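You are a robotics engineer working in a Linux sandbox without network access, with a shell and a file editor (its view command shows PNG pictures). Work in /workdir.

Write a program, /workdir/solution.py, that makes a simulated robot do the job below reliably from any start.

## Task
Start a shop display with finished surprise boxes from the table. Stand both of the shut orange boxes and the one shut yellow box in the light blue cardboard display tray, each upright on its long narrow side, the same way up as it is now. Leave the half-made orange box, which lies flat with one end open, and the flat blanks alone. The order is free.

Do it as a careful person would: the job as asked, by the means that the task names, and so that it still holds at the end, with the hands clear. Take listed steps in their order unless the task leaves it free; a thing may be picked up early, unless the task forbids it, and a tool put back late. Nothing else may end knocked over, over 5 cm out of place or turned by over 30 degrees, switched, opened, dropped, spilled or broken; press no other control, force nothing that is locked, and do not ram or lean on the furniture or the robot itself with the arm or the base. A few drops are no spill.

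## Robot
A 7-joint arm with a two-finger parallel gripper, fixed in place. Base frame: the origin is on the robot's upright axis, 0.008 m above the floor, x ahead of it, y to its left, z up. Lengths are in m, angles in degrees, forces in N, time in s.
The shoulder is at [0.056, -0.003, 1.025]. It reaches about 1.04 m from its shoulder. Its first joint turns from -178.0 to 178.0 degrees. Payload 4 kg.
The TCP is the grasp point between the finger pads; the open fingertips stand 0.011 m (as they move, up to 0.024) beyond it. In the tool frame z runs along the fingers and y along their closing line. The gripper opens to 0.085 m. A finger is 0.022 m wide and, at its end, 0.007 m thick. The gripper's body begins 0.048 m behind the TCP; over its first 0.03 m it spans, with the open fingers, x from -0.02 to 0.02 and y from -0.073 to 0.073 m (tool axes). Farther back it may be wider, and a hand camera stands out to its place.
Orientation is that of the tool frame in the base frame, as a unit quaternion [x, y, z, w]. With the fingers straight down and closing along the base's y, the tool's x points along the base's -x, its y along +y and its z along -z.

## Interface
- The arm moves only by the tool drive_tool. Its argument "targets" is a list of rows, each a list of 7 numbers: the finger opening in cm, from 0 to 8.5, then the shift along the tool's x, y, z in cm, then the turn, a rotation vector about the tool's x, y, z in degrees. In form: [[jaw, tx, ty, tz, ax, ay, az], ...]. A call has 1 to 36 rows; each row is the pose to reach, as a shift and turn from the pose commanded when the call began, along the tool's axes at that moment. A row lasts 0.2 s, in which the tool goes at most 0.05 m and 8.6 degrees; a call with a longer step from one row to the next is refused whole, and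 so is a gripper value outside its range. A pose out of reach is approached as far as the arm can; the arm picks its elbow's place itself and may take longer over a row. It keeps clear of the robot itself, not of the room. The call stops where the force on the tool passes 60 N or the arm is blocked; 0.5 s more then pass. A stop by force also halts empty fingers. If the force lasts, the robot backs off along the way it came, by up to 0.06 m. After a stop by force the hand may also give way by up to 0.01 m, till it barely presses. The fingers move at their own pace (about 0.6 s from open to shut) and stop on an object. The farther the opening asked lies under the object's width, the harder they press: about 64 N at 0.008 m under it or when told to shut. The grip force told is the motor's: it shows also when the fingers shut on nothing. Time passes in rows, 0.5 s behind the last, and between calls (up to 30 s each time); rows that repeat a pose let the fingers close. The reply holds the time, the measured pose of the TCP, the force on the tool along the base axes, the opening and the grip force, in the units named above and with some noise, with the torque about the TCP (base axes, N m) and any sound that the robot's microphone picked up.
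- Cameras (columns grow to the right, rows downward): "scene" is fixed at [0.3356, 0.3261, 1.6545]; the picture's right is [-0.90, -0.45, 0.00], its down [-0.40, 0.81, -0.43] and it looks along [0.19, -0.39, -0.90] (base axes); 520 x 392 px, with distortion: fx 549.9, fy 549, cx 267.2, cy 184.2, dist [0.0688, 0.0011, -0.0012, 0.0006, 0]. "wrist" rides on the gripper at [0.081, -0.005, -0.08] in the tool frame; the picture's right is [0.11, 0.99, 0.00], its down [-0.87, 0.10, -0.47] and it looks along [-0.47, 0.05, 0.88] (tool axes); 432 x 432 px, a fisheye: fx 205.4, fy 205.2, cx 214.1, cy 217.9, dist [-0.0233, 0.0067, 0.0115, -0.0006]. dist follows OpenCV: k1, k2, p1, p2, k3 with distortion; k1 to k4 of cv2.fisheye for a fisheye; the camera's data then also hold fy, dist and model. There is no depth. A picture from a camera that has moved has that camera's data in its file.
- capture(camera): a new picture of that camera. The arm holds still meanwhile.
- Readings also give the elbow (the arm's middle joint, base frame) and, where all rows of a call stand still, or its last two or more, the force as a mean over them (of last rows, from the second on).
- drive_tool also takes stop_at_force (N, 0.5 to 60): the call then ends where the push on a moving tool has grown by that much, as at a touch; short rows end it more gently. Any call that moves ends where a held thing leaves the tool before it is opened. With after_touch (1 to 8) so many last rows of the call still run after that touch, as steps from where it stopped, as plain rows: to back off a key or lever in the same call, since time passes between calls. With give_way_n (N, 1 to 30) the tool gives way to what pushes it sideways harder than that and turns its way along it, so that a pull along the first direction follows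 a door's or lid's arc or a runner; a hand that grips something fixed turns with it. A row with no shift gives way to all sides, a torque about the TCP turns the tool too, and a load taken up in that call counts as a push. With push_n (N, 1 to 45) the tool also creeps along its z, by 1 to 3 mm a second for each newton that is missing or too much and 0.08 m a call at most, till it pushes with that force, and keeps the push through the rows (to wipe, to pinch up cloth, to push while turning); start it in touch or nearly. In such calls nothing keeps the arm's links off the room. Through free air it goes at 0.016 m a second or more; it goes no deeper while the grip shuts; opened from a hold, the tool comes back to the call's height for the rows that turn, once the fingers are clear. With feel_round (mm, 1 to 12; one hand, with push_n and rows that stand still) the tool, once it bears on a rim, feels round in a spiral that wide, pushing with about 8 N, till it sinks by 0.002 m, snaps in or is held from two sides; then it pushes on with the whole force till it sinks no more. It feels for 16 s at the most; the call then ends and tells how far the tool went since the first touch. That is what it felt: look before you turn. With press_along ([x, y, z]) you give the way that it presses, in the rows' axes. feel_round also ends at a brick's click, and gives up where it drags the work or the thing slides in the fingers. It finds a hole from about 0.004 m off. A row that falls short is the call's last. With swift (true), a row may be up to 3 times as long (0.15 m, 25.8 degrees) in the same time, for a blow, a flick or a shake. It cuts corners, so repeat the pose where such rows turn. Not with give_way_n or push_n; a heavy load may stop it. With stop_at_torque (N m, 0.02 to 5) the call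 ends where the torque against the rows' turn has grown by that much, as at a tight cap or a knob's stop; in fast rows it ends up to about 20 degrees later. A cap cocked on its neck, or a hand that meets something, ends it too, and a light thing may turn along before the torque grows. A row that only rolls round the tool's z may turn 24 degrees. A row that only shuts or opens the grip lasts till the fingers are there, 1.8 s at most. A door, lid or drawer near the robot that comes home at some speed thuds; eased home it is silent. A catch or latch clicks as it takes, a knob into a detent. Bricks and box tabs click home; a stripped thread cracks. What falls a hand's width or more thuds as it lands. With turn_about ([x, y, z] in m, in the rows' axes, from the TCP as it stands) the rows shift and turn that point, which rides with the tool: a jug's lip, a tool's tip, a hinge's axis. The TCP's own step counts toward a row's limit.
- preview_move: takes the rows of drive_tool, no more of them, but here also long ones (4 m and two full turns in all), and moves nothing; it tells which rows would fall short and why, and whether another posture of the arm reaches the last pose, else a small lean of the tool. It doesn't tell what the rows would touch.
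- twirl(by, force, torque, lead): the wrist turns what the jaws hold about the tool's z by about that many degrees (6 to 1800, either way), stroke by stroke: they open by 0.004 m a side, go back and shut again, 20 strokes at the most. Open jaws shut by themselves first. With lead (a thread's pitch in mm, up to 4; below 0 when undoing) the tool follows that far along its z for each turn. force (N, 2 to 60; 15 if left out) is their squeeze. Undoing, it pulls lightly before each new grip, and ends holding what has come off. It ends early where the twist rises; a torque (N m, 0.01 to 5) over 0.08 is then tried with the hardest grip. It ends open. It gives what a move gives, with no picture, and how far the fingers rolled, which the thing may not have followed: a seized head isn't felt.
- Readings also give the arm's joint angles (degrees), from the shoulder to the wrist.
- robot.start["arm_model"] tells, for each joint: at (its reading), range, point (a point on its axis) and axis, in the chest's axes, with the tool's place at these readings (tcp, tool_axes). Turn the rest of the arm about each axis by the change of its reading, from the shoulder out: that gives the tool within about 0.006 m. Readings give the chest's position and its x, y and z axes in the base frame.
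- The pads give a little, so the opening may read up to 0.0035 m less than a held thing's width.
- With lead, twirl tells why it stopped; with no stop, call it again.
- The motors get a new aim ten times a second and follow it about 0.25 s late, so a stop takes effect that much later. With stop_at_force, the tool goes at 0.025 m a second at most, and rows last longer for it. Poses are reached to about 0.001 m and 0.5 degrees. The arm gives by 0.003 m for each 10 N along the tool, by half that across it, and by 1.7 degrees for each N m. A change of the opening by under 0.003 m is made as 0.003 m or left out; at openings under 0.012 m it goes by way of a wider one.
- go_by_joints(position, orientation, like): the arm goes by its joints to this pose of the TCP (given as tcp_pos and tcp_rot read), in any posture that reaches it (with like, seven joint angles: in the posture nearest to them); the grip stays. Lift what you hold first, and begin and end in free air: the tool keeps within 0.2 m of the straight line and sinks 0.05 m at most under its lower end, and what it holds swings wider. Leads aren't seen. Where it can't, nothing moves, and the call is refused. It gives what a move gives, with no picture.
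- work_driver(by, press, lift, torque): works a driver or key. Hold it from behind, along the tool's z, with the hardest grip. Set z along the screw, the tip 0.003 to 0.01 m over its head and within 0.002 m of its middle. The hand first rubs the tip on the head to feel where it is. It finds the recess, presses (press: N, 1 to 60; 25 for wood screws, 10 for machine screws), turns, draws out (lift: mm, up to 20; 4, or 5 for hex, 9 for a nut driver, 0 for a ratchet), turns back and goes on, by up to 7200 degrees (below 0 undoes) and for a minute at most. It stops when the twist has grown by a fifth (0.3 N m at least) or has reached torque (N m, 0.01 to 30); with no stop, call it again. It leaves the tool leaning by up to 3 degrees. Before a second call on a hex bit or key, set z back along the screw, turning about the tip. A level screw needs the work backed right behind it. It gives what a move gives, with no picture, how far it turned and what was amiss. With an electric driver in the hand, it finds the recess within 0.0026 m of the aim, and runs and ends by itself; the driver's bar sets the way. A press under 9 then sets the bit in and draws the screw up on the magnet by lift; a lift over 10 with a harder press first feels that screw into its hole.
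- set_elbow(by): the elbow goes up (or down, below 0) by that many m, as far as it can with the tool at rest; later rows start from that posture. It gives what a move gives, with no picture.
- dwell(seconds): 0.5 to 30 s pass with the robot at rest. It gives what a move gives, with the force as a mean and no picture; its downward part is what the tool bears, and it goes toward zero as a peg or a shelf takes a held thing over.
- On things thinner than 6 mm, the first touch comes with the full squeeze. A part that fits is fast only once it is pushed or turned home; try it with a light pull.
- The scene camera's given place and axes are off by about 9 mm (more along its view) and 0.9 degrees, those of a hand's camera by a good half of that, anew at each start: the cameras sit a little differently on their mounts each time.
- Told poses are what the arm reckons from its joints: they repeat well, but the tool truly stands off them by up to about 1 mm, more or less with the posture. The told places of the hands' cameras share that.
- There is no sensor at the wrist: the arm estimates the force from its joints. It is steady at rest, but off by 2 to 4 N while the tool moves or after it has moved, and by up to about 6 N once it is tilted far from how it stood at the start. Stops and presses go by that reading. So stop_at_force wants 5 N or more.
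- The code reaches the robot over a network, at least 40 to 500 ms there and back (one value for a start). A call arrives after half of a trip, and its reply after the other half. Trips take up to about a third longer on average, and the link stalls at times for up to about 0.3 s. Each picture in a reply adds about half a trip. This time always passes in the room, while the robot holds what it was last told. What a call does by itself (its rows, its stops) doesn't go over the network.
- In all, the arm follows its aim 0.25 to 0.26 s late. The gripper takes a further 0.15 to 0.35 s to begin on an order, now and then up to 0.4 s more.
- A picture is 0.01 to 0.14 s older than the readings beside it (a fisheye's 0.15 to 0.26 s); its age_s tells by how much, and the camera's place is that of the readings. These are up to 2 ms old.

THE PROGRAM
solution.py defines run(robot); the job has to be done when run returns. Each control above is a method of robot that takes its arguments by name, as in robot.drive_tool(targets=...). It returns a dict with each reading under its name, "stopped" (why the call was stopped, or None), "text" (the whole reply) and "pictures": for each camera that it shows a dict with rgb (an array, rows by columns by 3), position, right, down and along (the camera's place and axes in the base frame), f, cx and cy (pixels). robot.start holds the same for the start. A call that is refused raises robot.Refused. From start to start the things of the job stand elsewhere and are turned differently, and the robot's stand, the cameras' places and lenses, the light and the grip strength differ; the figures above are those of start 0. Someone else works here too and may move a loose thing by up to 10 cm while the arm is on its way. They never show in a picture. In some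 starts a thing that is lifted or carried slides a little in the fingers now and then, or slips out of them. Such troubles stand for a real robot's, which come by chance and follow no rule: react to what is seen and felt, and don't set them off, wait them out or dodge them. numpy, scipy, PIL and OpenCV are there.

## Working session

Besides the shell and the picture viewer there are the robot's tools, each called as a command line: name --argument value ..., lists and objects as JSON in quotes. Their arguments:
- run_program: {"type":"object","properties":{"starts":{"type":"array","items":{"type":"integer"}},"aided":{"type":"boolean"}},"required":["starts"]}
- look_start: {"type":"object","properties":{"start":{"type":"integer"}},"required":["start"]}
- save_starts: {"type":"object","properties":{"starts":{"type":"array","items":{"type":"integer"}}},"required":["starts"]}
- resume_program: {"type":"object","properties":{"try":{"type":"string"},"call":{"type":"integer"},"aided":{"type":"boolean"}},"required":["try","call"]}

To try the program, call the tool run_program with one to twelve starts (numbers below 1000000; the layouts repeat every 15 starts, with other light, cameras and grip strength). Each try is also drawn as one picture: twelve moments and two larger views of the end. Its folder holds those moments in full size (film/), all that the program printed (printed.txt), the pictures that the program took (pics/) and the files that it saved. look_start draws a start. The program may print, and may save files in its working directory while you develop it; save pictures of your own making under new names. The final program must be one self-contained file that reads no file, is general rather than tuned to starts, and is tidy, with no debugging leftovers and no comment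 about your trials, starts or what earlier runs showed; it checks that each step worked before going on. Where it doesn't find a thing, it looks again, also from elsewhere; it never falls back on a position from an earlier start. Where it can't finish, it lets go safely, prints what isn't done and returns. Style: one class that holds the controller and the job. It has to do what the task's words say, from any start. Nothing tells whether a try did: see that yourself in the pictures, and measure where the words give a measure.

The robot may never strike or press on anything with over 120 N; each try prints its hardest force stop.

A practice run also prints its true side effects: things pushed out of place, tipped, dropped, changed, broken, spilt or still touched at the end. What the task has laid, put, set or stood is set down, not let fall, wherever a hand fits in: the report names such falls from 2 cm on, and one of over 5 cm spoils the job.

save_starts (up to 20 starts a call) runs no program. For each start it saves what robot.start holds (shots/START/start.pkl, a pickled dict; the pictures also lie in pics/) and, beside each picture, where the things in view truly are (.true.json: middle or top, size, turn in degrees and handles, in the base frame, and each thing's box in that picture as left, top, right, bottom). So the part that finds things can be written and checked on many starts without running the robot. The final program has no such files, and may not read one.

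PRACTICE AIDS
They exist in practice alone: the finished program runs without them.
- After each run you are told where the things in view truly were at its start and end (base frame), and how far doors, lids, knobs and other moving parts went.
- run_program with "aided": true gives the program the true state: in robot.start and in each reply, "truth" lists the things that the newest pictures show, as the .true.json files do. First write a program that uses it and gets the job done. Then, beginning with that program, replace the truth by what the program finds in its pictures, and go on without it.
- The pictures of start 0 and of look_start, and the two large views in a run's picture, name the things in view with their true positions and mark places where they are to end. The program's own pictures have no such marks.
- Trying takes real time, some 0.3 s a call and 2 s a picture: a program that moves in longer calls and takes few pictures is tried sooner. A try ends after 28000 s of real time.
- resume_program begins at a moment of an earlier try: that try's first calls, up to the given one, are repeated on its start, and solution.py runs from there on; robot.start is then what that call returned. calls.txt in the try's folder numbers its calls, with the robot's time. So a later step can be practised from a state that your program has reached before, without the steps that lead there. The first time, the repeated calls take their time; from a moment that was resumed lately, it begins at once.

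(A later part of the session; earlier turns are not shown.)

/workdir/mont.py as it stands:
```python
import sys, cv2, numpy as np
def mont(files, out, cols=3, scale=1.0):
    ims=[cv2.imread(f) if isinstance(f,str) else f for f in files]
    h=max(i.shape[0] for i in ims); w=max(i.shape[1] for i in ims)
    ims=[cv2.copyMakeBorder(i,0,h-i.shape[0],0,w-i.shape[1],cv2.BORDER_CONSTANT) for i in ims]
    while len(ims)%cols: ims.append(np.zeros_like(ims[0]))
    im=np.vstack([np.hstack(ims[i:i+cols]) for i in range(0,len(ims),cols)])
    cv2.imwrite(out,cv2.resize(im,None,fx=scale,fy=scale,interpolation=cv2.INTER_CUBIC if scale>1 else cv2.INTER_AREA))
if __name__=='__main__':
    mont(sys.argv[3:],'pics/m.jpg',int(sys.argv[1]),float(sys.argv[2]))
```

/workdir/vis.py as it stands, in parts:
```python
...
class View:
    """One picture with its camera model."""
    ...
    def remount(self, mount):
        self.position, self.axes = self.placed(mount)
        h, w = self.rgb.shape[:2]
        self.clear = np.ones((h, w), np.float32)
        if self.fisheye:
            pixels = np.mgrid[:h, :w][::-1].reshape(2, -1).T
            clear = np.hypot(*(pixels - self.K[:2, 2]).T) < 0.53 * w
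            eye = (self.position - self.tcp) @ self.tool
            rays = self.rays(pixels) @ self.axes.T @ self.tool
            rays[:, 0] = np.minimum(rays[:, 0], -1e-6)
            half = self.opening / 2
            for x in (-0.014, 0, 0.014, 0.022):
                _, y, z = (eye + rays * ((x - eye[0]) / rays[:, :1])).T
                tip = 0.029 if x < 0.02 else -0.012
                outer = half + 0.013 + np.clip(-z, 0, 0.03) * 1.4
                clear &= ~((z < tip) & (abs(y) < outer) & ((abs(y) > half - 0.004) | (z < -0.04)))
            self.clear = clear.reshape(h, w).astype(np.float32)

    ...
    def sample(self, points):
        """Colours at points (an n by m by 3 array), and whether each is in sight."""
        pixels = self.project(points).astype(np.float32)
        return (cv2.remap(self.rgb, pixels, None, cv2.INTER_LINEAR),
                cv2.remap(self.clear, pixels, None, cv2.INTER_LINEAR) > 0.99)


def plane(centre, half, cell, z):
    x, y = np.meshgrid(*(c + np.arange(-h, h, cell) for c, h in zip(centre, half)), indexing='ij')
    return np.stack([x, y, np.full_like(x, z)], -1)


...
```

View /workdir/pics/m.jpg

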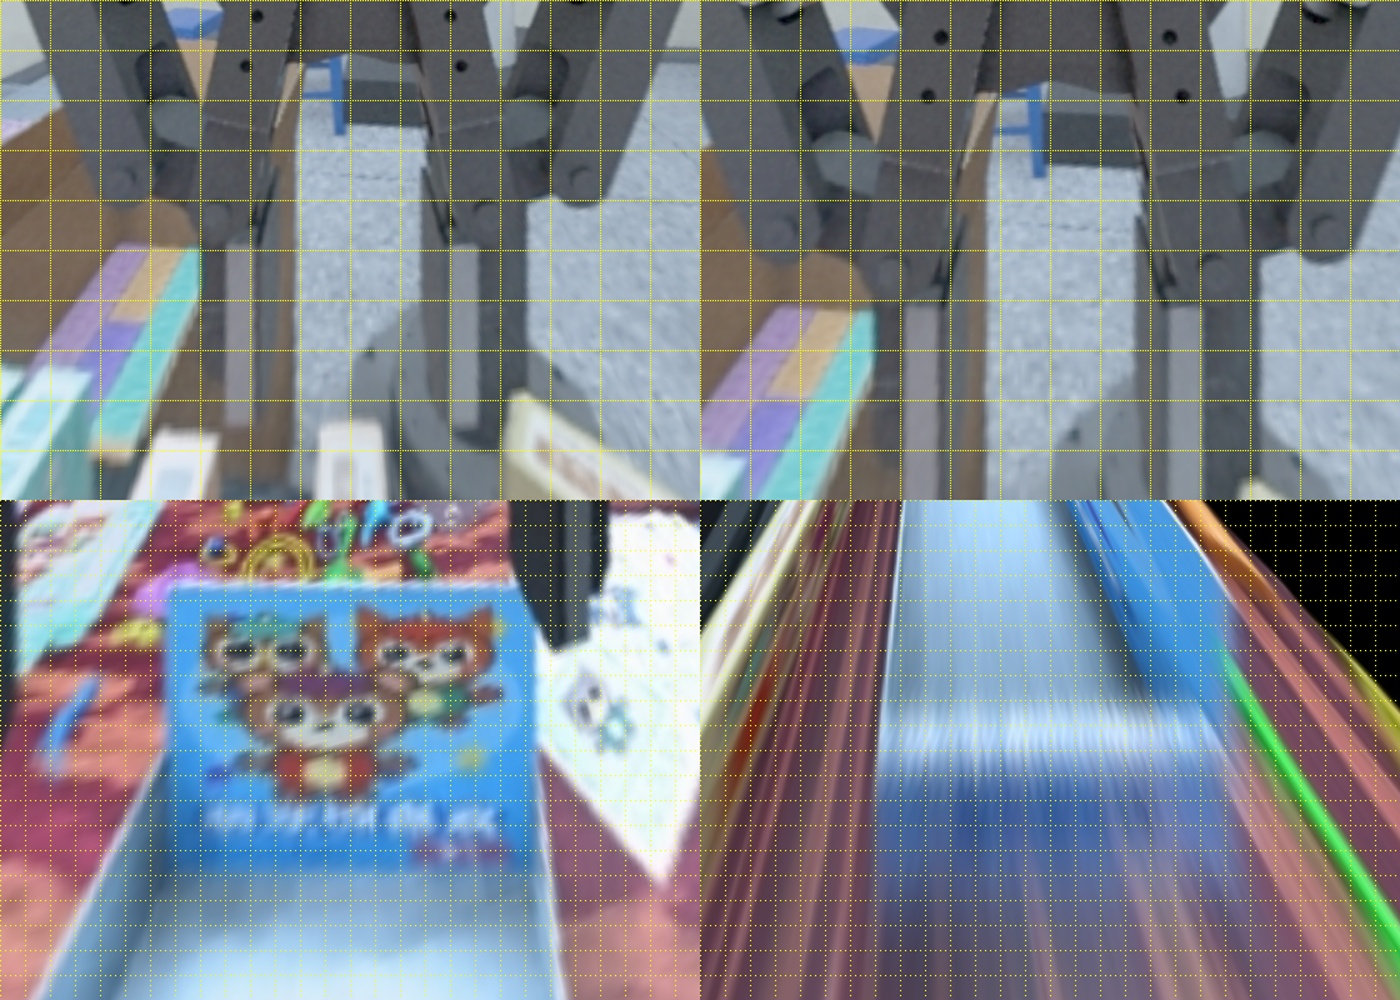

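```bash
cd /workdir; cat > det.py <<'E'
from vis import *
from types import SimpleNamespace as NS
LENGTH, HEIGHT, THICK = 0.088, 0.064, 0.020
UP = np.array([0, 0, 1.])
def wrap(a, p=360): return (a + p / 2) % p - p / 2
def heading(yaw):
    return Rot.from_euler('z', yaw, degrees=True).as_matrix()
def brightness(rgb):
    return rgb @ np.float32([0.45, 0.35, 0.2]) / 255
def coolness(rgb):
    return (rgb[..., 2] - rgb[..., 0]) / (rgb[..., 2] + rgb[..., 0] + 20)
def warmth(rgb):
    return (rgb[..., :2].min(-1) - rgb[..., 2]) / (rgb.mean(-1) + 20)

def mosaic(views, grid, feature):
    total, weight = np.zeros((2, *grid.shape[:2]), np.float32)
    for view in views:
        rgb, seen = view.sample(grid)
        rays = grid - view.position
        share = seen * (rays[..., 2] ** 2 / (rays ** 2).sum(-1)) ** 2
        total += share * feature(rgb)
        weight += share
    return total / (weight + 1e-9), weight > 0

def find_rectangles(image, seen, grid, size, band, step, floor, count, skip=0):
    cell = grid[1, 0, 0] - grid[0, 0, 0]
    half, band = np.array(size) / cell / 2, int(band / cell) | 1
    side = int(np.hypot(*image.shape))
    best, best_yaw = np.zeros((2, *image.shape), np.float32)
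    for yaw in np.arange(0, 180, step):
        turn = cv2.getRotationMatrix2D((image.shape[1] / 2, image.shape[0] / 2), -float(yaw), 1)
        turn[:, 2] += (side - np.array(image.shape[::-1])) / 2
        low = cv2.warpAffine(image * seen, turn, (side, side))
        high = cv2.warpAffine(np.where(seen, image, 1), turn, (side, side), borderValue=1)
        edges = []
        for axis in (0, 1):
            parts = (-0.5, 0.5) if size[1 - axis] > 0.04 else (0,)
            kernel = np.roll([int(1.7 * half[1 - axis] / len(parts)) | 1, band], axis)
            inner, outer = cv2.blur(low, kernel), cv2.blur(high, kernel)
            for sign in (-1, 1):
                at = lambda im, out, part: np.roll(im, (round(sign * (half[axis] + out)), round(part * half[1 - axis])), (axis, 1 - axis))
                edges.append(np.min([at(inner, -band / 2 - 0.5, part) - at(outer, band / 2, part) for part in parts], axis=0))
        edges = np.sort(np.maximum(edges, 0), axis=0)[skip:]
        score = cv2.warpAffine(np.sqrt(edges[0] * edges.mean(0)), turn, image.shape[::-1], flags=cv2.WARP_INVERSE_MAP | cv2.INTER_LINEAR)
        best_yaw[score > best] = yaw
        best = np.maximum(best, score)
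    peaks = np.argwhere((best == ndimage.maximum_filter(best, int(0.02 / cell))) & (best > floor))
    peaks = sorted(map(tuple, peaks), key=lambda p: -best[p])[:count]
    return [(*grid[p][:2], float(best_yaw[p]), float(best[p])) for p in peaks]

def outline(centre, axes, length, width):
    """Points on a rectangle's four sides (+x, +y, -y, -x) with the outward and lengthwise direction at each."""
    u, v = axes[:, 0], axes[:, 1]
    sides = ((u, length, v, width), (v, width, u, length), (-v, width, u, length), (-u, length, v, width))
    return np.array([[(centre + out * reach / 2 + along * span * t, out, along) for t in np.linspace(-0.38, 0.38, 12)]
                     for out, reach, along, span in sides])

def fit_edges(views, feature, model, guess, spread, reaches, contrast):
    guess = params = np.array(guess, float)
    for reach in reaches:
        shape = model(params)
        points, outward, along = shape.reshape(-1, 3, 3).transpose(1, 0, 2)
        steps = np.arange(-reach - 0.002, reach + 0.0021, 0.00025)
        planes, used, visible, eyes = [], [], [], []
        for view in views:
            rgb, seen = view.sample(points[:, None] + steps[:, None] * outward[:, None])
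            profile = feature(rgb)
            drop = -ndimage.gaussian_filter1d(profile, 2.5, order=1)[:, 8:-8]
            at = 8 + np.argmax(drop * (1 - 0.3 * (steps[8:-8] / reach) ** 2), axis=1)
            rows = np.arange(len(at))
            normal = np.cross(points + steps[at, None] * outward - view.position, along)
            planes.append(normal / np.linalg.norm(normal, axis=1, keepdims=True))
            visible.append(seen.all(1) & (abs((planes[-1] * outward).sum(1)) > 0.5))
            used.append(visible[-1] & (profile[rows, at - 8] - profile[rows, at + 8] > contrast))
            eyes.append(view.position[None])
        planes, used, visible, eyes = map(np.array, (planes, used, visible, eyes))
        def misses(p):
            return ((model(p)[:, :, 0].reshape(-1, 3) - eyes) * planes).sum(-1)
        params = least_squares(lambda p: np.r_[misses(p)[used], 0.0005 * (p - guess) / spread], params, loss='soft_l1', f_scale=0.0005, x_scale=spread).x
    per_side = lambda flags: flags.reshape(len(views), len(shape), -1).sum((0, 2))
    hits, shown = per_side(used & (abs(misses(params)) < 0.0012)), per_side(visible)
    return params, np.where(shown > 3, hits / np.maximum(shown, 1), np.nan)

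def fit_box(views, x, y, yaw, top):
    model = lambda p: outline(p[:3], heading(p[3]), LENGTH + p[4], THICK + p[5])
    p, support = fit_edges(views, brightness, model, [x, y, top, yaw, 0, 0], [0.01, 0.01, 0.002 if len(views) > 2 else 1e-5, 10, 0.001, 0.001], (0.004, 0.002), 0.07)
    box = NS(top=p[:3], yaw=p[3], support=support, extra=p[4:])
    axes, shades = heading(box.yaw), []
    points, outward, _ = outline(box.top, axes, LENGTH, THICK).reshape(-1, 3, 3).transpose(1, 0, 2)
    for view in views:
        ray = view.position - points
        facing = (ray * outward).sum(1) > 0.2 * np.linalg.norm(ray, axis=1)
        rgb, seen = view.sample(points[:, None] - np.array([0.006, 0.010, 0.014])[:, None] * UP)
        shades.extend(warmth(rgb)[seen & facing[:, None]])
    box.warmth = np.median(shades) if shades else np.nan
    return box

def find_boxes(views, centre, top):
    grid = plane(centre, (0.22, 0.32), 0.0015, top)
    image, seen = mosaic(views, grid, brightness)
    out = []
    for x, y, yaw, score in find_rectangles(image, seen, grid, (LENGTH, THICK), 0.005, 4, 0.06, 24):
        b = fit_box(views, x, y, yaw, top); b.score = score; out.append(b)
    return out, image, grid
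E
cat > t3.py <<'E'
import pickle, glob, time
from det import *
from mont import mont
np.set_printoptions(suppress=True,linewidth=200,precision=2)
cal=pickle.load(open('cal.pkl','rb')); ims=[]
for f,(m,z) in cal.items():
    L=pickle.load(open(f,'rb')); t0=time.time()
    V=[View(e['pictures']['wrist'],e['st'],m) for e in L if e['tag']=='survey']
    tr=[t for t in L[0]['truth'] if t['name']=='display tray'][0]
    T=[t for t in L[0]['truth'] if t['name']=='surprise box'][:3]
    B,image,grid=find_boxes(V,np.add(tr['top'][:2],(-.04,.05)),z+HEIGHT)
    print(f,round(time.time()-t0,1))
    im=cv2.cvtColor((image*255).astype(np.uint8),cv2.COLOR_GRAY2BGR)
    for b in B:
        t=min(T,key=lambda t:np.linalg.norm(t['centre'][:2]-b.top[:2])); d=b.top-np.r_[t['centre'][:2],t['foot_top_z'][1]]
        good=np.nanmin(b.support)>0.45
        if np.linalg.norm(d)<0.01: print('  T',d*1000,round(wrap(b.yaw-t['yaw']-90,180),1),round(b.score,2),b.support,round(b.warmth,2),b.extra*1000)
        elif b.warmth>0.05 and np.nanmin(b.support)>0.3: print('  F',b.top,round(b.score,2),b.support,round(b.warmth,2))
        P=np.array([b.top+heading(b.yaw)@[a*.044,c*.01,0] for a,c in((1,1),(1,-1),(-1,-1),(-1,1))])
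        cv2.polylines(im,[np.int32(((P-grid[0,0])/0.0015)[:,1::-1].round())],True,(0,0,255) if not good else (0,255,255) if b.warmth>0.05 else (0,255,0))
    ims.append(im)
mont(ims,'pics/m.jpg',3,1.1)
E
python3 t3.py
```

```text
runs/005_start10/log.pkl 1.7
  T [ 0.88  0.45 -0.11] 0.2 0.36 [0.92 1.   1.   1.  ] 0.26 [1.54 0.91]
  T [ 2.14 -0.62 -1.1 ] 0.3 0.35 [1. 1. 1. 1.] 0.17 [2.35 1.26]
  T [-0.31 -0.63 -0.86] -0.2 0.33 [0.96 1.   1.   1.  ] 0.19 [1.7  1.16]
runs/005_start11/log.pkl 1.6
  T [-0.4   0.81  0.07] -0.3 0.36 [1. 1. 1. 1.] 0.16 [1.95 0.6 ]
  T [ 1.36  0.12 -0.26] -0.3 0.34 [1. 1. 1. 1.] 0.08 [2.13 0.76]
  T [-0.91  0.   -0.37] -0.4 0.32 [1. 1. 1. 1.] 0.13 [2.03 0.83]
runs/005_start12/log.pkl 1.6
  T [0.06 1.11 0.84] 0.4 0.35 [0.94 1.   1.   1.  ] 0.25 [0.76 0.71]
  T [ 0.38 -0.16  0.59] 0.0 0.35 [1. 1. 1. 1.] 0.24 [1.82 1.24]
  T [0.29 0.97 0.56] 0.3 0.33 [1. 1. 1. 1.] 0.23 [1.26 0.97]
  F [0.66 0.2  0.81] 0.09 [0.43 0.47 0.48 0.31] 0.17
  F [0.7  0.2  0.81] 0.09 [0.69 0.54 0.32 0.47] 0.18
  F [0.74 0.2  0.81] 0.08 [0.62 0.31 0.34 0.74] 0.22
runs/005_start13/log.pkl 1.5
  T [0.52 0.33 0.52] -0.0 0.38 [1. 1. 1. 1.] 0.2 [2.14 0.91]
  T [0.52 0.62 0.48] -0.0 0.36 [0.96 1.   1.   1.  ] 0.19 [1.79 0.72]
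  T [-0.65 -0.15  0.27] 0.6 0.36 [1.   1.   1.   0.99] 0.37 [1.57 0.55]
runs/005_start14/log.pkl 1.6
  T [0.72 0.39 0.86] -0.3 0.41 [1.   1.   1.   0.99] 0.16 [2.01 0.62]
  T [0.5  1.22 0.49] -0.1 0.39 [0.78 1.   1.   1.  ] 0.29 [2.47 0.58]
  T [0.99 0.18 0.71] -0.5 0.34 [1.   1.   1.   0.92] 0.15 [1.65 0.51]
runs/005_start15/log.pkl 1.6
  T [0.2  0.84 0.89] -0.5 0.34 [0.96 1.   1.   1.  ] 0.24 [1.36 1.07]
  T [ 0.9  -0.24  0.26] 0.4 0.32 [1.   1.   1.   0.86] 0.16 [1.74 1.06]
  T [ 1.56 -0.16  0.12] 0.5 0.29 [1. 1. 1. 1.] 0.15 [2.33 1.13]
  F [0.63 0.24 0.81] 0.08 [0.75 0.39 0.43 0.89] 0.16
runs/005_start19/log.pkl 1.5
  T [ 0.5  -0.12  0.33] -0.2 0.36 [1.   1.   1.   0.88] 0.33 [1.5  0.31]
  T [0.62 0.8  0.36] -0.4 0.35 [0.99 1.   1.   1.  ] 0.23 [1.85 0.64]
  T [-0.73 -0.05  0.24] -0.4 0.34 [1.   1.   1.   0.98] 0.3 [1.83 0.66]
runs/005_start9/log.pkl 1.5
  T [ 0.28 -1.1   0.01] 0.3 0.35 [1.   1.   1.   0.93] 0.13 [1.2  0.81]
  T [-0.78  0.39  0.62] 0.2 0.34 [0.92 1.   1.   1.  ] 0.22 [2.01 0.94]
  T [-0.94 -1.43  0.  ] -0.0 0.32 [1.   1.   1.   0.94] 0.12 [1.37 0.83]
```

View /workdir/pics/m.jpg

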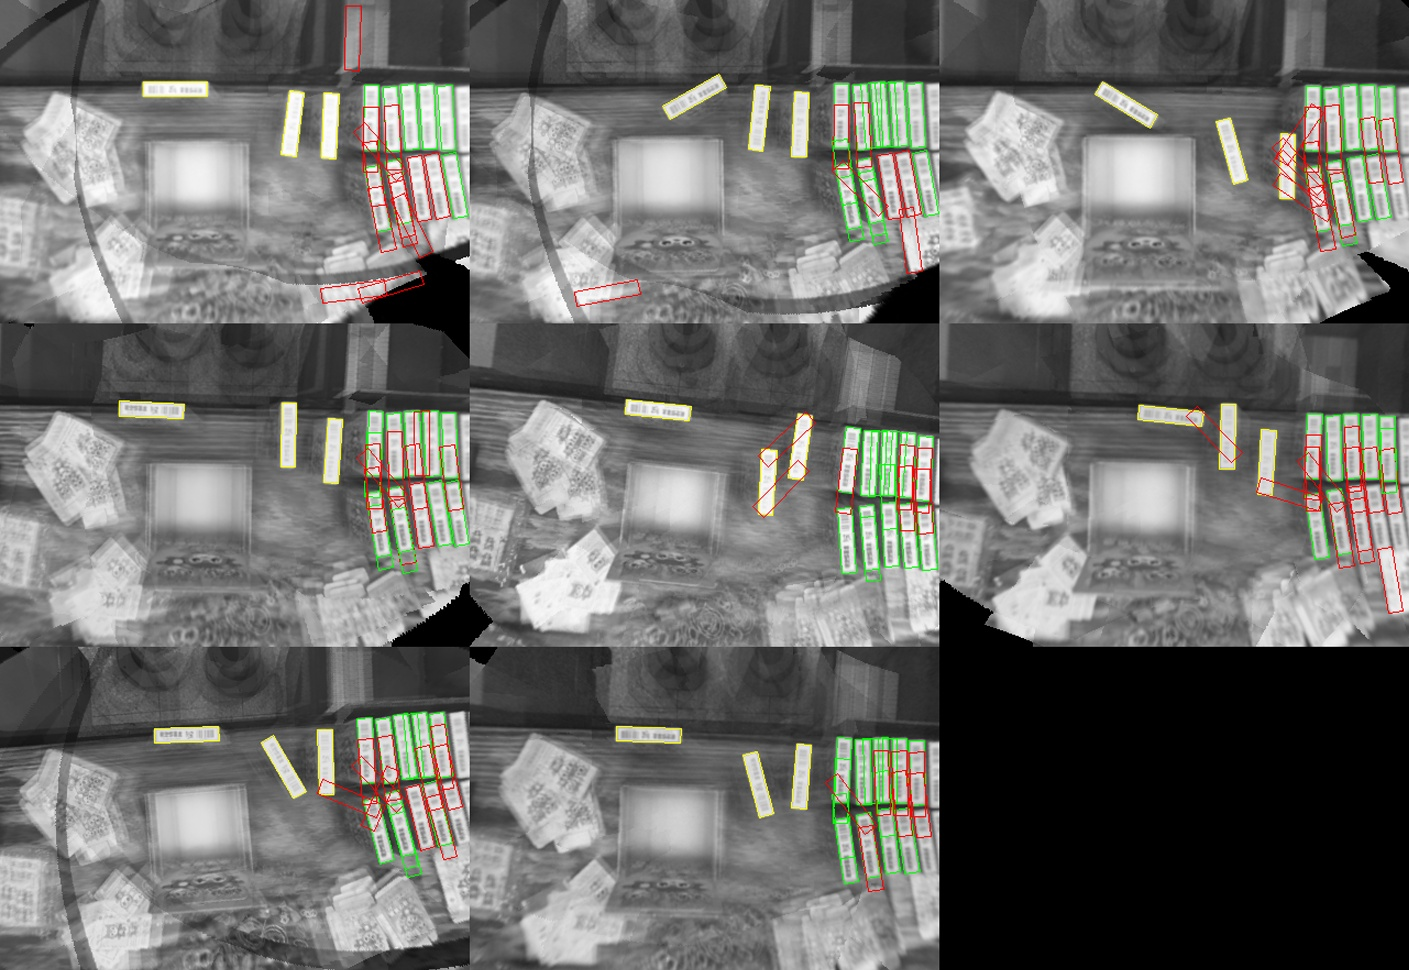

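save_starts --starts '[20,21,22,23,24,25,26,27,28,29,30,31,32,33,34,35,36,37,38,39]'

```text
shots/20: start.pkl, pics/000_scene.true.json, pics/000_wrist.true.json
shots/21: start.pkl, pics/000_scene.true.json, pics/000_wrist.true.json
shots/22: start.pkl, pics/000_scene.true.json, pics/000_wrist.true.json
shots/23: start.pkl, pics/000_scene.true.json, pics/000_wrist.true.json
shots/24: start.pkl, pics/000_scene.true.json, pics/000_wrist.true.json
shots/25: start.pkl, pics/000_scene.true.json, pics/000_wrist.true.json
shots/26: start.pkl, pics/000_scene.true.json, pics/000_wrist.true.json
shots/27: start.pkl, pics/000_scene.true.json, pics/000_wrist.true.json
shots/28: start.pkl, pics/000_scene.true.json, pics/000_wrist.true.json
shots/29: start.pkl, pics/000_scene.true.json, pics/000_wrist.true.json
shots/30: start.pkl, pics/000_scene.true.json, pics/000_wrist.true.json
shots/31: start.pkl, pics/000_scene.true.json, pics/000_wrist.true.json
shots/32: start.pkl, pics/000_scene.true.json, pics/000_wrist.true.json
shots/33: start.pkl, pics/000_scene.true.json, pics/000_wrist.true.json
shots/34: start.pkl, pics/000_scene.true.json, pics/000_wrist.true.json
shots/35: start.pkl, pics/000_scene.true.json, pics/000_wrist.true.json
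shots/36: start.pkl, pics/000_scene.true.json, pics/000_wrist.true.json
shots/37: start.pkl, pics/000_scene.true.json, pics/000_wrist.true.json
shots/38: start.pkl, pics/000_scene.true.json, pics/000_wrist.true.json
shots/39: start.pkl, pics/000_scene.true.json, pics/000_wrist.true.json
```

```bash
cd /workdir; python3 - <<'E'
s=open('vis.py').read()
s=s.replace("""            clear = np.hypot(*(pixels - self.K[:2, 2]).T) < 0.53 * w
""","""            clear = self.rays(pixels)[:, 2] > np.cos(np.radians(63))
""")
open('vis.py','w').write(s)
s=open('det.py').read()
a=s.index('def fit_edges'); b=s.index('def fit_box')
s=s[:a]+'''def fit_edges(views, feature, model, guess, spread, reaches, contrast, tolerance):
    guess = params = np.array(guess, float)
    eyes = np.array([view.position for view in views])
    for reach in reaches:
        shape = np.broadcast_to(model(params), (len(views), *model(params).shape[-4:]))
        steps = np.arange(-reach - 0.002, reach + 0.0021, 0.00025)
        planes, used, visible = [], [], []
        for view, marks in zip(views, shape):
            points, outward, along = marks.reshape(-1, 3, 3).transpose(1, 0, 2)
            rgb, seen = view.sample(points[:, None] + steps[:, None] * outward[:, None])
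            profile = feature(rgb)
            drop = -ndimage.gaussian_filter1d(profile, 2.5, order=1)[:, 8:-8]
            at = 8 + np.argmax(drop * (1 - 0.3 * (steps[8:-8] / reach) ** 2), axis=1)
            rows = np.arange(len(at))
            normal = np.cross(points + steps[at, None] * outward - view.position, along)
            planes.append(normal / np.linalg.norm(normal, axis=1, keepdims=True))
            visible.append(seen.all(1) & (abs((planes[-1] * outward).sum(1)) > 0.4))
            used.append(visible[-1] & (profile[rows, at - 8] - profile[rows, at + 8] > contrast))
        planes = np.reshape(planes, shape.shape[:4])
        used, visible = np.reshape([used, visible], (2, *shape.shape[:3]))
        def misses(p):
            return ((model(p)[..., 0, :] - eyes[:, None, None]) * planes).sum(-1)
        params = least_squares(lambda p: np.r_[misses(p)[used], 0.0005 * (p - guess) / spread], params, loss='cauchy', f_scale=reach / 3, x_scale=spread, max_nfev=12).x
    hits, shown = (used & (abs(misses(params)) < tolerance)).sum((0, 2)), visible.sum((0, 2))
    return params, np.where(shown > 3, hits / np.maximum(shown, 1), np.nan)

def fit_tray(views, x, y, yaw, width, table, free=True, shape=False):
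    eyes = np.array([view.position for view in views])
    def model(p):
        foot = outline(np.r_[p[:2], table], heading(p[2]), p[3] * p[6], p[3])
        behind = ((eyes[:, None] - foot[:, 0, 0]) * foot[:, 0, 1]).sum(-1) < 0
        edges = np.repeat(foot[None], len(views), 0)
        edges[..., 0, 2] += (behind * p[3] * [p[5], p[4], p[4], p[4]])[..., None]
        return edges
    k = 0.05 if shape else 1e-5
    p, support = fit_edges(views, coolness, model, [x, y, yaw, width, 0.34, 0.78, 0.958], [0.02, 0.02, 10, 0.01 if free else 1e-5, k, k, k], (0.014, 0.007, 0.003), 0.05, 0.002)
    return NS(centre=np.r_[p[:2], table], yaw=wrap(p[2]), width=p[3], support=support, shape=p[4:])

def paleness(rgb):
    return np.clip((coolness(rgb) + 0.15) / 0.2, 0, 1) * np.clip(rgb[..., 1] / 110, 0, 1)

def find_tray(views, centre, table, half=(0.25, 0.35)):
    grid = plane(centre, half, 0.003, table + 0.035)
    image, seen = mosaic(views, grid, paleness)
    out = []
    for x, y, yaw, score in find_rectangles(image, seen, grid, (0.138, 0.138), 0.018, 6, 0.12, 4, skip=1):
        fits = [fit_tray(views, x, y, yaw + 90 * k, 0.14, table) for k in range(4)]
        t = max(fits, key=lambda t: np.nansum(t.support)); t.score = score
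        t.second = sorted(np.nansum(t.support) for t in fits)[-2]
        floor = mosaic(views, plane(t.centre[:2], (0.03, 0.03), 0.002, table + 0.02), brightness)[0]
        t.rough = np.abs(floor - cv2.GaussianBlur(floor, (0, 0), 3)).mean(); t.light = floor.mean()
        out.append(t)
    return out, image
'''+s[b:].replace("(0.004, 0.002), 0.07)","(0.004, 0.002), 0.07, 0.0012)").replace("warmth(rgb)[","-coolness(rgb)[")
open('det.py','w').write(s)
E
cat > t4.py <<'E'
import pickle, glob, time, json
from det import *
from mont import mont
np.set_printoptions(suppress=True,linewidth=200,precision=2)
cal=pickle.load(open('cal.pkl','rb')); ims=[]
def show(out,tr,tag):
    o=tag
    for t in out[:2]:
        d=(t.centre[:2]-tr['top'][:2])*1000
        o+=(f" | T {d.round()} {wrap(t.yaw-tr['yaw']-90):.0f} w{1000*(t.width-tr['size'][0]):.0f} {t.support} 2nd {t.second:.1f}" if np.hypot(*d)<60 else f' | F {np.nansum(t.support):.1f}')+f" sc{t.score:.2f} r{t.rough:.3f} l{t.light:.2f}"
    print(o)
for f,(m,z) in cal.items():
    L=pickle.load(open(f,'rb')); t0=time.time()
    V=[View(e['pictures']['wrist'],e['st'],m) for e in L if e['tag']=='survey']
    tr=[t for t in L[0]['truth'] if t['name']=='display tray'][0]
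    out,image=find_tray(V,tr['top'][:2],z); show(out,tr,f[9:17]+str(round(time.time()-t0,1)))
    t=out[0]; t=fit_tray(V,*t.centre[:2],t.yaw,t.width,z,shape=True); print('     ',tr['size'],round(t.width,4),t.shape*100)
for s in range(0,40,2):
    d=pickle.load(open(f'shots/{s}/start.pkl','rb')); tr=[t for t in json.load(open(f'shots/{s}/pics/000_scene.true.json'))['things'] if t['name']=='display tray'][0]
    out,image=find_tray([View(d['pictures']['scene'],d)],(0.62,0),0.75,(0.33,0.5)); show(out,tr,str(s))
E
python3 t4.py
```

```text
start10/1.3 | T [-0. -2.] -0 w7 [0.62 0.97 0.97 1.  ] 2nd 3.2 sc0.47 r0.004 l0.95 | F 2.4 sc0.27 r0.020 l0.83
      [0.131, 0.125] 0.1373 [36.09 77.28 94.01]
start11/1.4 | F 1.8 sc0.36 r0.028 l0.74 | F 1.3 sc0.26 r0.030 l0.84
      [0.142, 0.136] 0.1228 [28.62 78.   96.02]
start12/1.4 | F 2.0 sc0.33 r0.025 l0.74 | F 1.3 sc0.28 r0.026 l0.80
      [0.146, 0.14] 0.1434 [35.49 78.   95.68]
start13/1.2 | T [-3.  1.] -0 w6 [0.93 0.86 0.8  1.  ] 2nd 3.0 sc0.36 r0.003 l0.83 | F 2.0 sc0.34 r0.026 l0.70
      [0.133, 0.127] 0.1392 [36.37 77.99 93.99]
start14/1.3 | T [-2. -0.] 0 w5 [1.   0.96 0.93 1.  ] 2nd 3.3 sc0.42 r0.005 l0.90 | F 1.7 sc0.30 r0.042 l0.74
      [0.127, 0.121] 0.1332 [35.07 75.73 95.8 ]
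start15/1.3 | T [-1. -1.] 1 w8 [0.68 0.99 0.93 1.  ] 2nd 3.2 sc0.33 r0.003 l0.87 | T [-1. -1.] 1 w8 [0.68 0.97 0.93 1.  ] 2nd 3.1 sc0.32 r0.003 l0.87
      [0.136, 0.13] 0.144 [35.21 74.81 94.75]
start19/1.4 | T [-1.  0.] -0 w7 [0.43 1.   0.92 1.  ] 2nd 3.2 sc0.46 r0.003 l0.87 | F 2.0 sc0.44 r0.037 l0.75
      [0.128, 0.123] 0.1348 [36.2  77.49 94.01]
start9/l1.4 | F 1.8 sc0.34 r0.029 l0.70 | F 1.4 sc0.34 r0.033 l0.65
      [0.134, 0.128] 0.1699 [  3.85  78.   101.66]
0 | F 3.1 sc0.59 r0.065 l0.67 | F 2.0 sc0.47 r0.067 l0.73
2 | T [-16. -12.] 90 w-4 [1.   1.   0.58 1.  ] 2nd 3.5 sc0.58 r0.007 l0.74 | F 1.8 sc0.16 r0.102 l0.60
4 | T [ 3. -7.] -0 w4 [0.83 1.   1.   1.  ] 2nd 3.7 sc0.49 r0.003 l0.95 | F 2.5 sc0.30 r0.029 l0.53
6 | F 3.0 sc0.66 r0.069 l0.68 | F 2.8 sc0.51 r0.064 l0.67
8 | T [  4. -10.] 90 w2 [1.   0.92 0.75 0.92] 2nd 3.3 sc0.32 r0.003 l0.97 | F 1.8 sc0.20 r0.031 l0.46
10 | F 1.6 sc0.19 r0.079 l0.74 | F 2.3 sc0.18 r0.033 l0.52
12 | F 2.3 sc0.31 r0.076 l0.67 | F 1.2 sc0.17 r0.095 l0.66
14 | T [7. 7.] -91 w10 [1.   1.   1.   0.75] 2nd 3.5 sc0.74 r0.005 l0.95 | F 2.3 sc0.21 r0.045 l0.53
16 | T [-1.  9.] -0 w9 [1. 1. 1. 1.] 2nd 3.8 sc0.42 r0.004 l0.72 | T [3. 9.] 90 w13 [1. 1. 1. 1.] 2nd 4.0 sc0.40 r0.004 l0.72
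18 | T [12. -5.] 90 w2 [1.   1.   0.92 1.  ] 2nd 3.9 sc0.58 r0.008 l0.81 | F 2.3 sc0.20 r0.030 l0.46
20 | T [ -4. -11.] 0 w6 [1. 1. 1. 1.] 2nd 4.0 sc0.57 r0.007 l0.66 | T [ -4. -17.] 91 w0 [1. 1. 1. 1.] 2nd 4.0 sc0.56 r0.006 l0.66
22 | T [-0. -4.] -1 w5 [0.67 1.   1.   1.  ] 2nd 3.6 sc0.62 r0.007 l0.80 | F 2.2 sc0.18 r0.156 l0.65
24 | T [-13.   4.] 2 w12 [1. 1. 1. 1.] 2nd 3.7 sc0.39 r0.003 l0.93 | T [-13.   4.] 2 w12 [1. 1. 1. 1.] 2nd 3.8 sc0.34 r0.003 l0.93
26 | F 1.7 sc0.37 r0.056 l0.84 | F 2.4 sc0.32 r0.063 l0.74
28 | T [ 3. -5.] 91 w13 [1. 1. 1. 1.] 2nd 3.9 sc0.59 r0.004 l0.98 | T [ 3. -5.] 91 w13 [1. 1. 1. 1.] 2nd 3.8 sc0.58 r0.004 l0.98
30 | F 3.4 sc0.53 r0.064 l0.74 | F 2.0 sc0.43 r0.054 l0.83
32 | T [28. -9.] 91 w13 [1.   1.   0.75 0.58] 2nd 2.9 sc0.55 r0.011 l0.81 | T [17. -8.] 1 w5 [1. 1. 1. 1.] 2nd 3.6 sc0.52 r0.007 l0.84
34 | T [  2. -18.] -0 w10 [1. 1. 1. 1.] 2nd 3.9 sc0.60 r0.008 l0.80 | F 2.4 sc0.20 r0.160 l0.65
36 | F 1.7 sc0.43 r0.068 l0.81 | T [-4.  4.] 0 w6 [0.92 1.   1.   1.  ] 2nd 3.6 sc0.37 r0.005 l0.89
38 | F 1.8 sc0.43 r0.073 l0.67 | F 2.5 sc0.37 r0.084 l0.67
```

```bash
cd /workdir; cat > t5.py <<'E'
import pickle, json
from det import *
from mont import mont
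cal=pickle.load(open('cal.pkl','rb')); ims=[]
def one(V,c,z,half):
    grid = plane(c, half, 0.003, z + 0.035)
    image, seen = mosaic(V, grid, paleness)
    im=cv2.cvtColor((image*255).astype(np.uint8),cv2.COLOR_GRAY2BGR); im[~seen]=(80,0,0)
    for x,y,yaw,sc in find_rectangles(image, seen, grid, (0.138, 0.138), 0.018, 6, 0.12, 4, skip=1):
        P=np.array([[x,y,0]+heading(yaw)@[a*.069,c*.069,0] for a,c in((1,1),(1,-1),(-1,-1),(-1,1))])
        cv2.polylines(im,[np.int32(((P-grid[0,0])/0.003)[:,1::-1].round())],True,(0,0,255))
    ims.append(im)
for s in (9,11,12):
    f=f'runs/005_start{s}/log.pkl'; m,z=cal[f]; L=pickle.load(open(f,'rb'))
    one([View(e['pictures']['wrist'],e['st'],m) for e in L if e['tag']=='survey'],(.7,0),z,(.25,.35))
for s in (0,6,10,12,26,38):
    d=pickle.load(open(f'shots/{s}/start.pkl','rb')); one([View(d['pictures']['scene'],d)],(.62,0),.75,(.33,.5))
mont(ims,'pics/m.jpg',3,1.2)
E
python3 t5.py
```

```text
(no output)
```

View /workdir/pics/m.jpg

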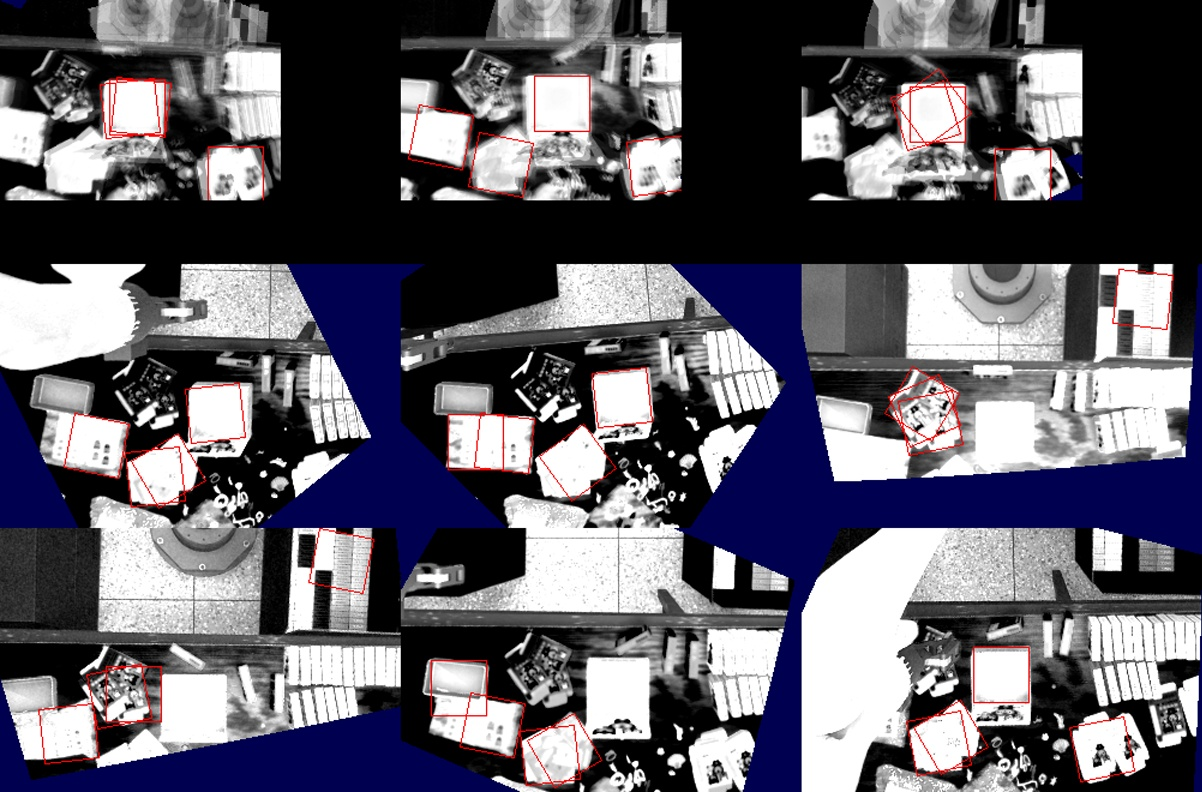

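```bash
cd /workdir; python3 - <<'E'
s=open('det.py').read()
s=s.replace('''def mosaic(views, grid, feature):''','''def mosaic(views, grid, feature, rise=0):''')
s=s.replace('''        rays = grid - view.position
        share''','''        value = feature(rgb)
        if rise:
            rgb, above = view.sample(grid + rise * UP)
            value, seen = np.minimum(value, feature(rgb)), seen & above
        rays = grid - view.position
        share''').replace("total += share * feature(rgb)","total += share * value")
s=s.replace("int(0.02 / cell))","int(size[1] / cell))")
s=s.replace("width, 0.34, 0.78, 0.958]","width, 0.355, 0.77, 0.95]")
a=s.index('def paleness'); b=s.index('def fit_box')
s=s[:a]+'''def header_blue(views, centre, yaw, width):
    y, z = np.meshgrid(np.linspace(-0.46, 0.46, 15), np.linspace(0.42, 0.74, 6))
    axes, shades = heading(yaw), []
    points = centre + width * np.stack([np.full_like(y, 0.475), y, z], -1) @ axes.T
    for view in views:
        rgb, seen = view.sample(points)
        floor = view.sample(plane(centre[:2], (0.04, 0.04), 0.005, centre[2] + 0.03))[0]
        shades.extend(coolness(rgb)[seen] > np.median(coolness(floor)) + 0.2)
    return np.mean(shades) if shades else 0

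def find_tray(views, centre, table, half=(0.25, 0.35)):
    grid = plane(centre, half, 0.003, table)
    image, seen = mosaic(views, grid, lambda rgb: 0.5 + coolness(rgb), 0.05)
    out = []
    for x, y, yaw, score in find_rectangles(image, seen, grid, (0.14, 0.14), 0.02, 6, 0.03, 6, skip=1):
        yaw = max(yaw + np.arange(0, 360, 90), key=lambda a: header_blue(views, np.r_[x, y, table], a, 0.142))
        t = fit_tray(views, x, y, yaw, 0.142, table); t.score = score
        t.second = header_blue(views, t.centre, t.yaw, t.width)
        floor = mosaic(views, plane(t.centre[:2], (0.03, 0.03), 0.002, table + 0.02), brightness)[0]
        t.rough = np.abs(floor - cv2.GaussianBlur(floor, (0, 0), 3)).mean(); t.light = floor.mean()
        out.append(t)
    return sorted(out, key=lambda t: 30 * t.rough - np.nansum(t.support[1:]) - t.light), image
'''+s[b:]
open('det.py','w').write(s)
s=open('t4.py').read()
s=s.replace("    t=out[0]; t=fit_tray","    #").replace("range(0,40,2)","range(40)").replace("; show(out,tr,str(s))","\n    if np.linalg.norm(out[0].centre[:2]-tr['top'][:2])>0.025 or np.nanmean(out[0].support[1:])<0.75 or out[0].rough>0.012: show(out,tr,str(s))")
open('t4.py','w').write(s)
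E
python3 t4.py
```

```text
start10/0.9 | T [-1. -2.] 0 w6 [0.9  0.99 0.97 1.  ] 2nd 0.4 sc0.24 r0.003 l0.95 | F 0.7 sc0.08 r0.026 l0.89
start11/0.9 | T [-1. -1.] -0 w7 [1.   0.99 0.83 0.92] 2nd 0.4 sc0.16 r0.002 l0.90 | F 1.4 sc0.06 r0.031 l0.48
start12/0.9 | T [-2.  1.] 0 w7 [1.   0.96 0.9  1.  ] 2nd 0.4 sc0.16 r0.002 l0.93 | F 1.3 sc0.05 r0.029 l0.47
start13/0.7 | T [-2.  1.] -0 w6 [0.98 0.96 0.88 1.  ] 2nd 0.4 sc0.23 r0.003 l0.83 | F 0.8 sc0.05 r0.032 l0.78
start14/0.7 | T [-2.  0.] 0 w6 [1.   0.94 0.97 1.  ] 2nd 0.3 sc0.20 r0.005 l0.90 | F 0.8 sc0.06 r0.029 l0.89
start15/0.7 | T [-2. -0.] 0 w7 [0.95 0.99 0.92 0.99] 2nd 0.3 sc0.20 r0.003 l0.87 | F 1.7 sc0.06 r0.029 l0.77
start19/0.8 | T [-2.  1.] -0 w7 [0.94 0.99 0.94 1.  ] 2nd 0.4 sc0.24 r0.003 l0.88 | F 1.4 sc0.04 r0.028 l0.53
start9/l0.8 | T [-2. -2.] 0 w6 [1.   0.94 0.95 0.99] 2nd 0.3 sc0.23 r0.005 l0.81 | F 2.1 sc0.05 r0.041 l0.54
0 | T [10. 16.] 91 w14 [1.   1.   0.08 1.  ] 2nd 0.2 sc0.24 r0.009 l0.83 | F 2.2 sc0.12 r0.028 l0.34
6 | T [-22.  -5.] 90 w13 [1.   1.   0.17 1.  ] 2nd 0.2 sc0.27 r0.009 l0.78 | F 1.8 sc0.15 r0.029 l0.33
7 | T [-2. -1.] 90 w19 [1. 1. 1. 0.] 2nd 0.2 sc0.24 r0.009 l0.76 | F 2.2 sc0.15 r0.076 l0.76
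15 | T [26. -3.] 91 w13 [1.   1.   0.17 1.  ] 2nd 0.2 sc0.18 r0.006 l0.94 | F 1.4 sc0.03 r0.027 l0.29
29 | T [-6. 25.] 180 w6 [1.   1.   1.   0.25] 2nd 0.0 sc0.22 r0.007 l0.81 | F 1.8 sc0.05 r0.033 l0.37
31 | T [29. 24.] 90 w18 [1. 1. 1. 1.] 2nd 0.0 sc0.20 r0.009 l0.86 | F 1.9 sc0.09 r0.055 l0.79
32 | T [24. -8.] 91 w13 [1. 1. 0. 1.] 2nd 0.1 sc0.20 r0.009 l0.83 | F 2.0 sc0.07 r0.059 l0.83
36 | T [6. 4.] 90 w21 [1. 1. 1. 0.] 2nd 0.1 sc0.20 r0.009 l0.87 | F 1.3 sc0.04 r0.031 l0.32
```

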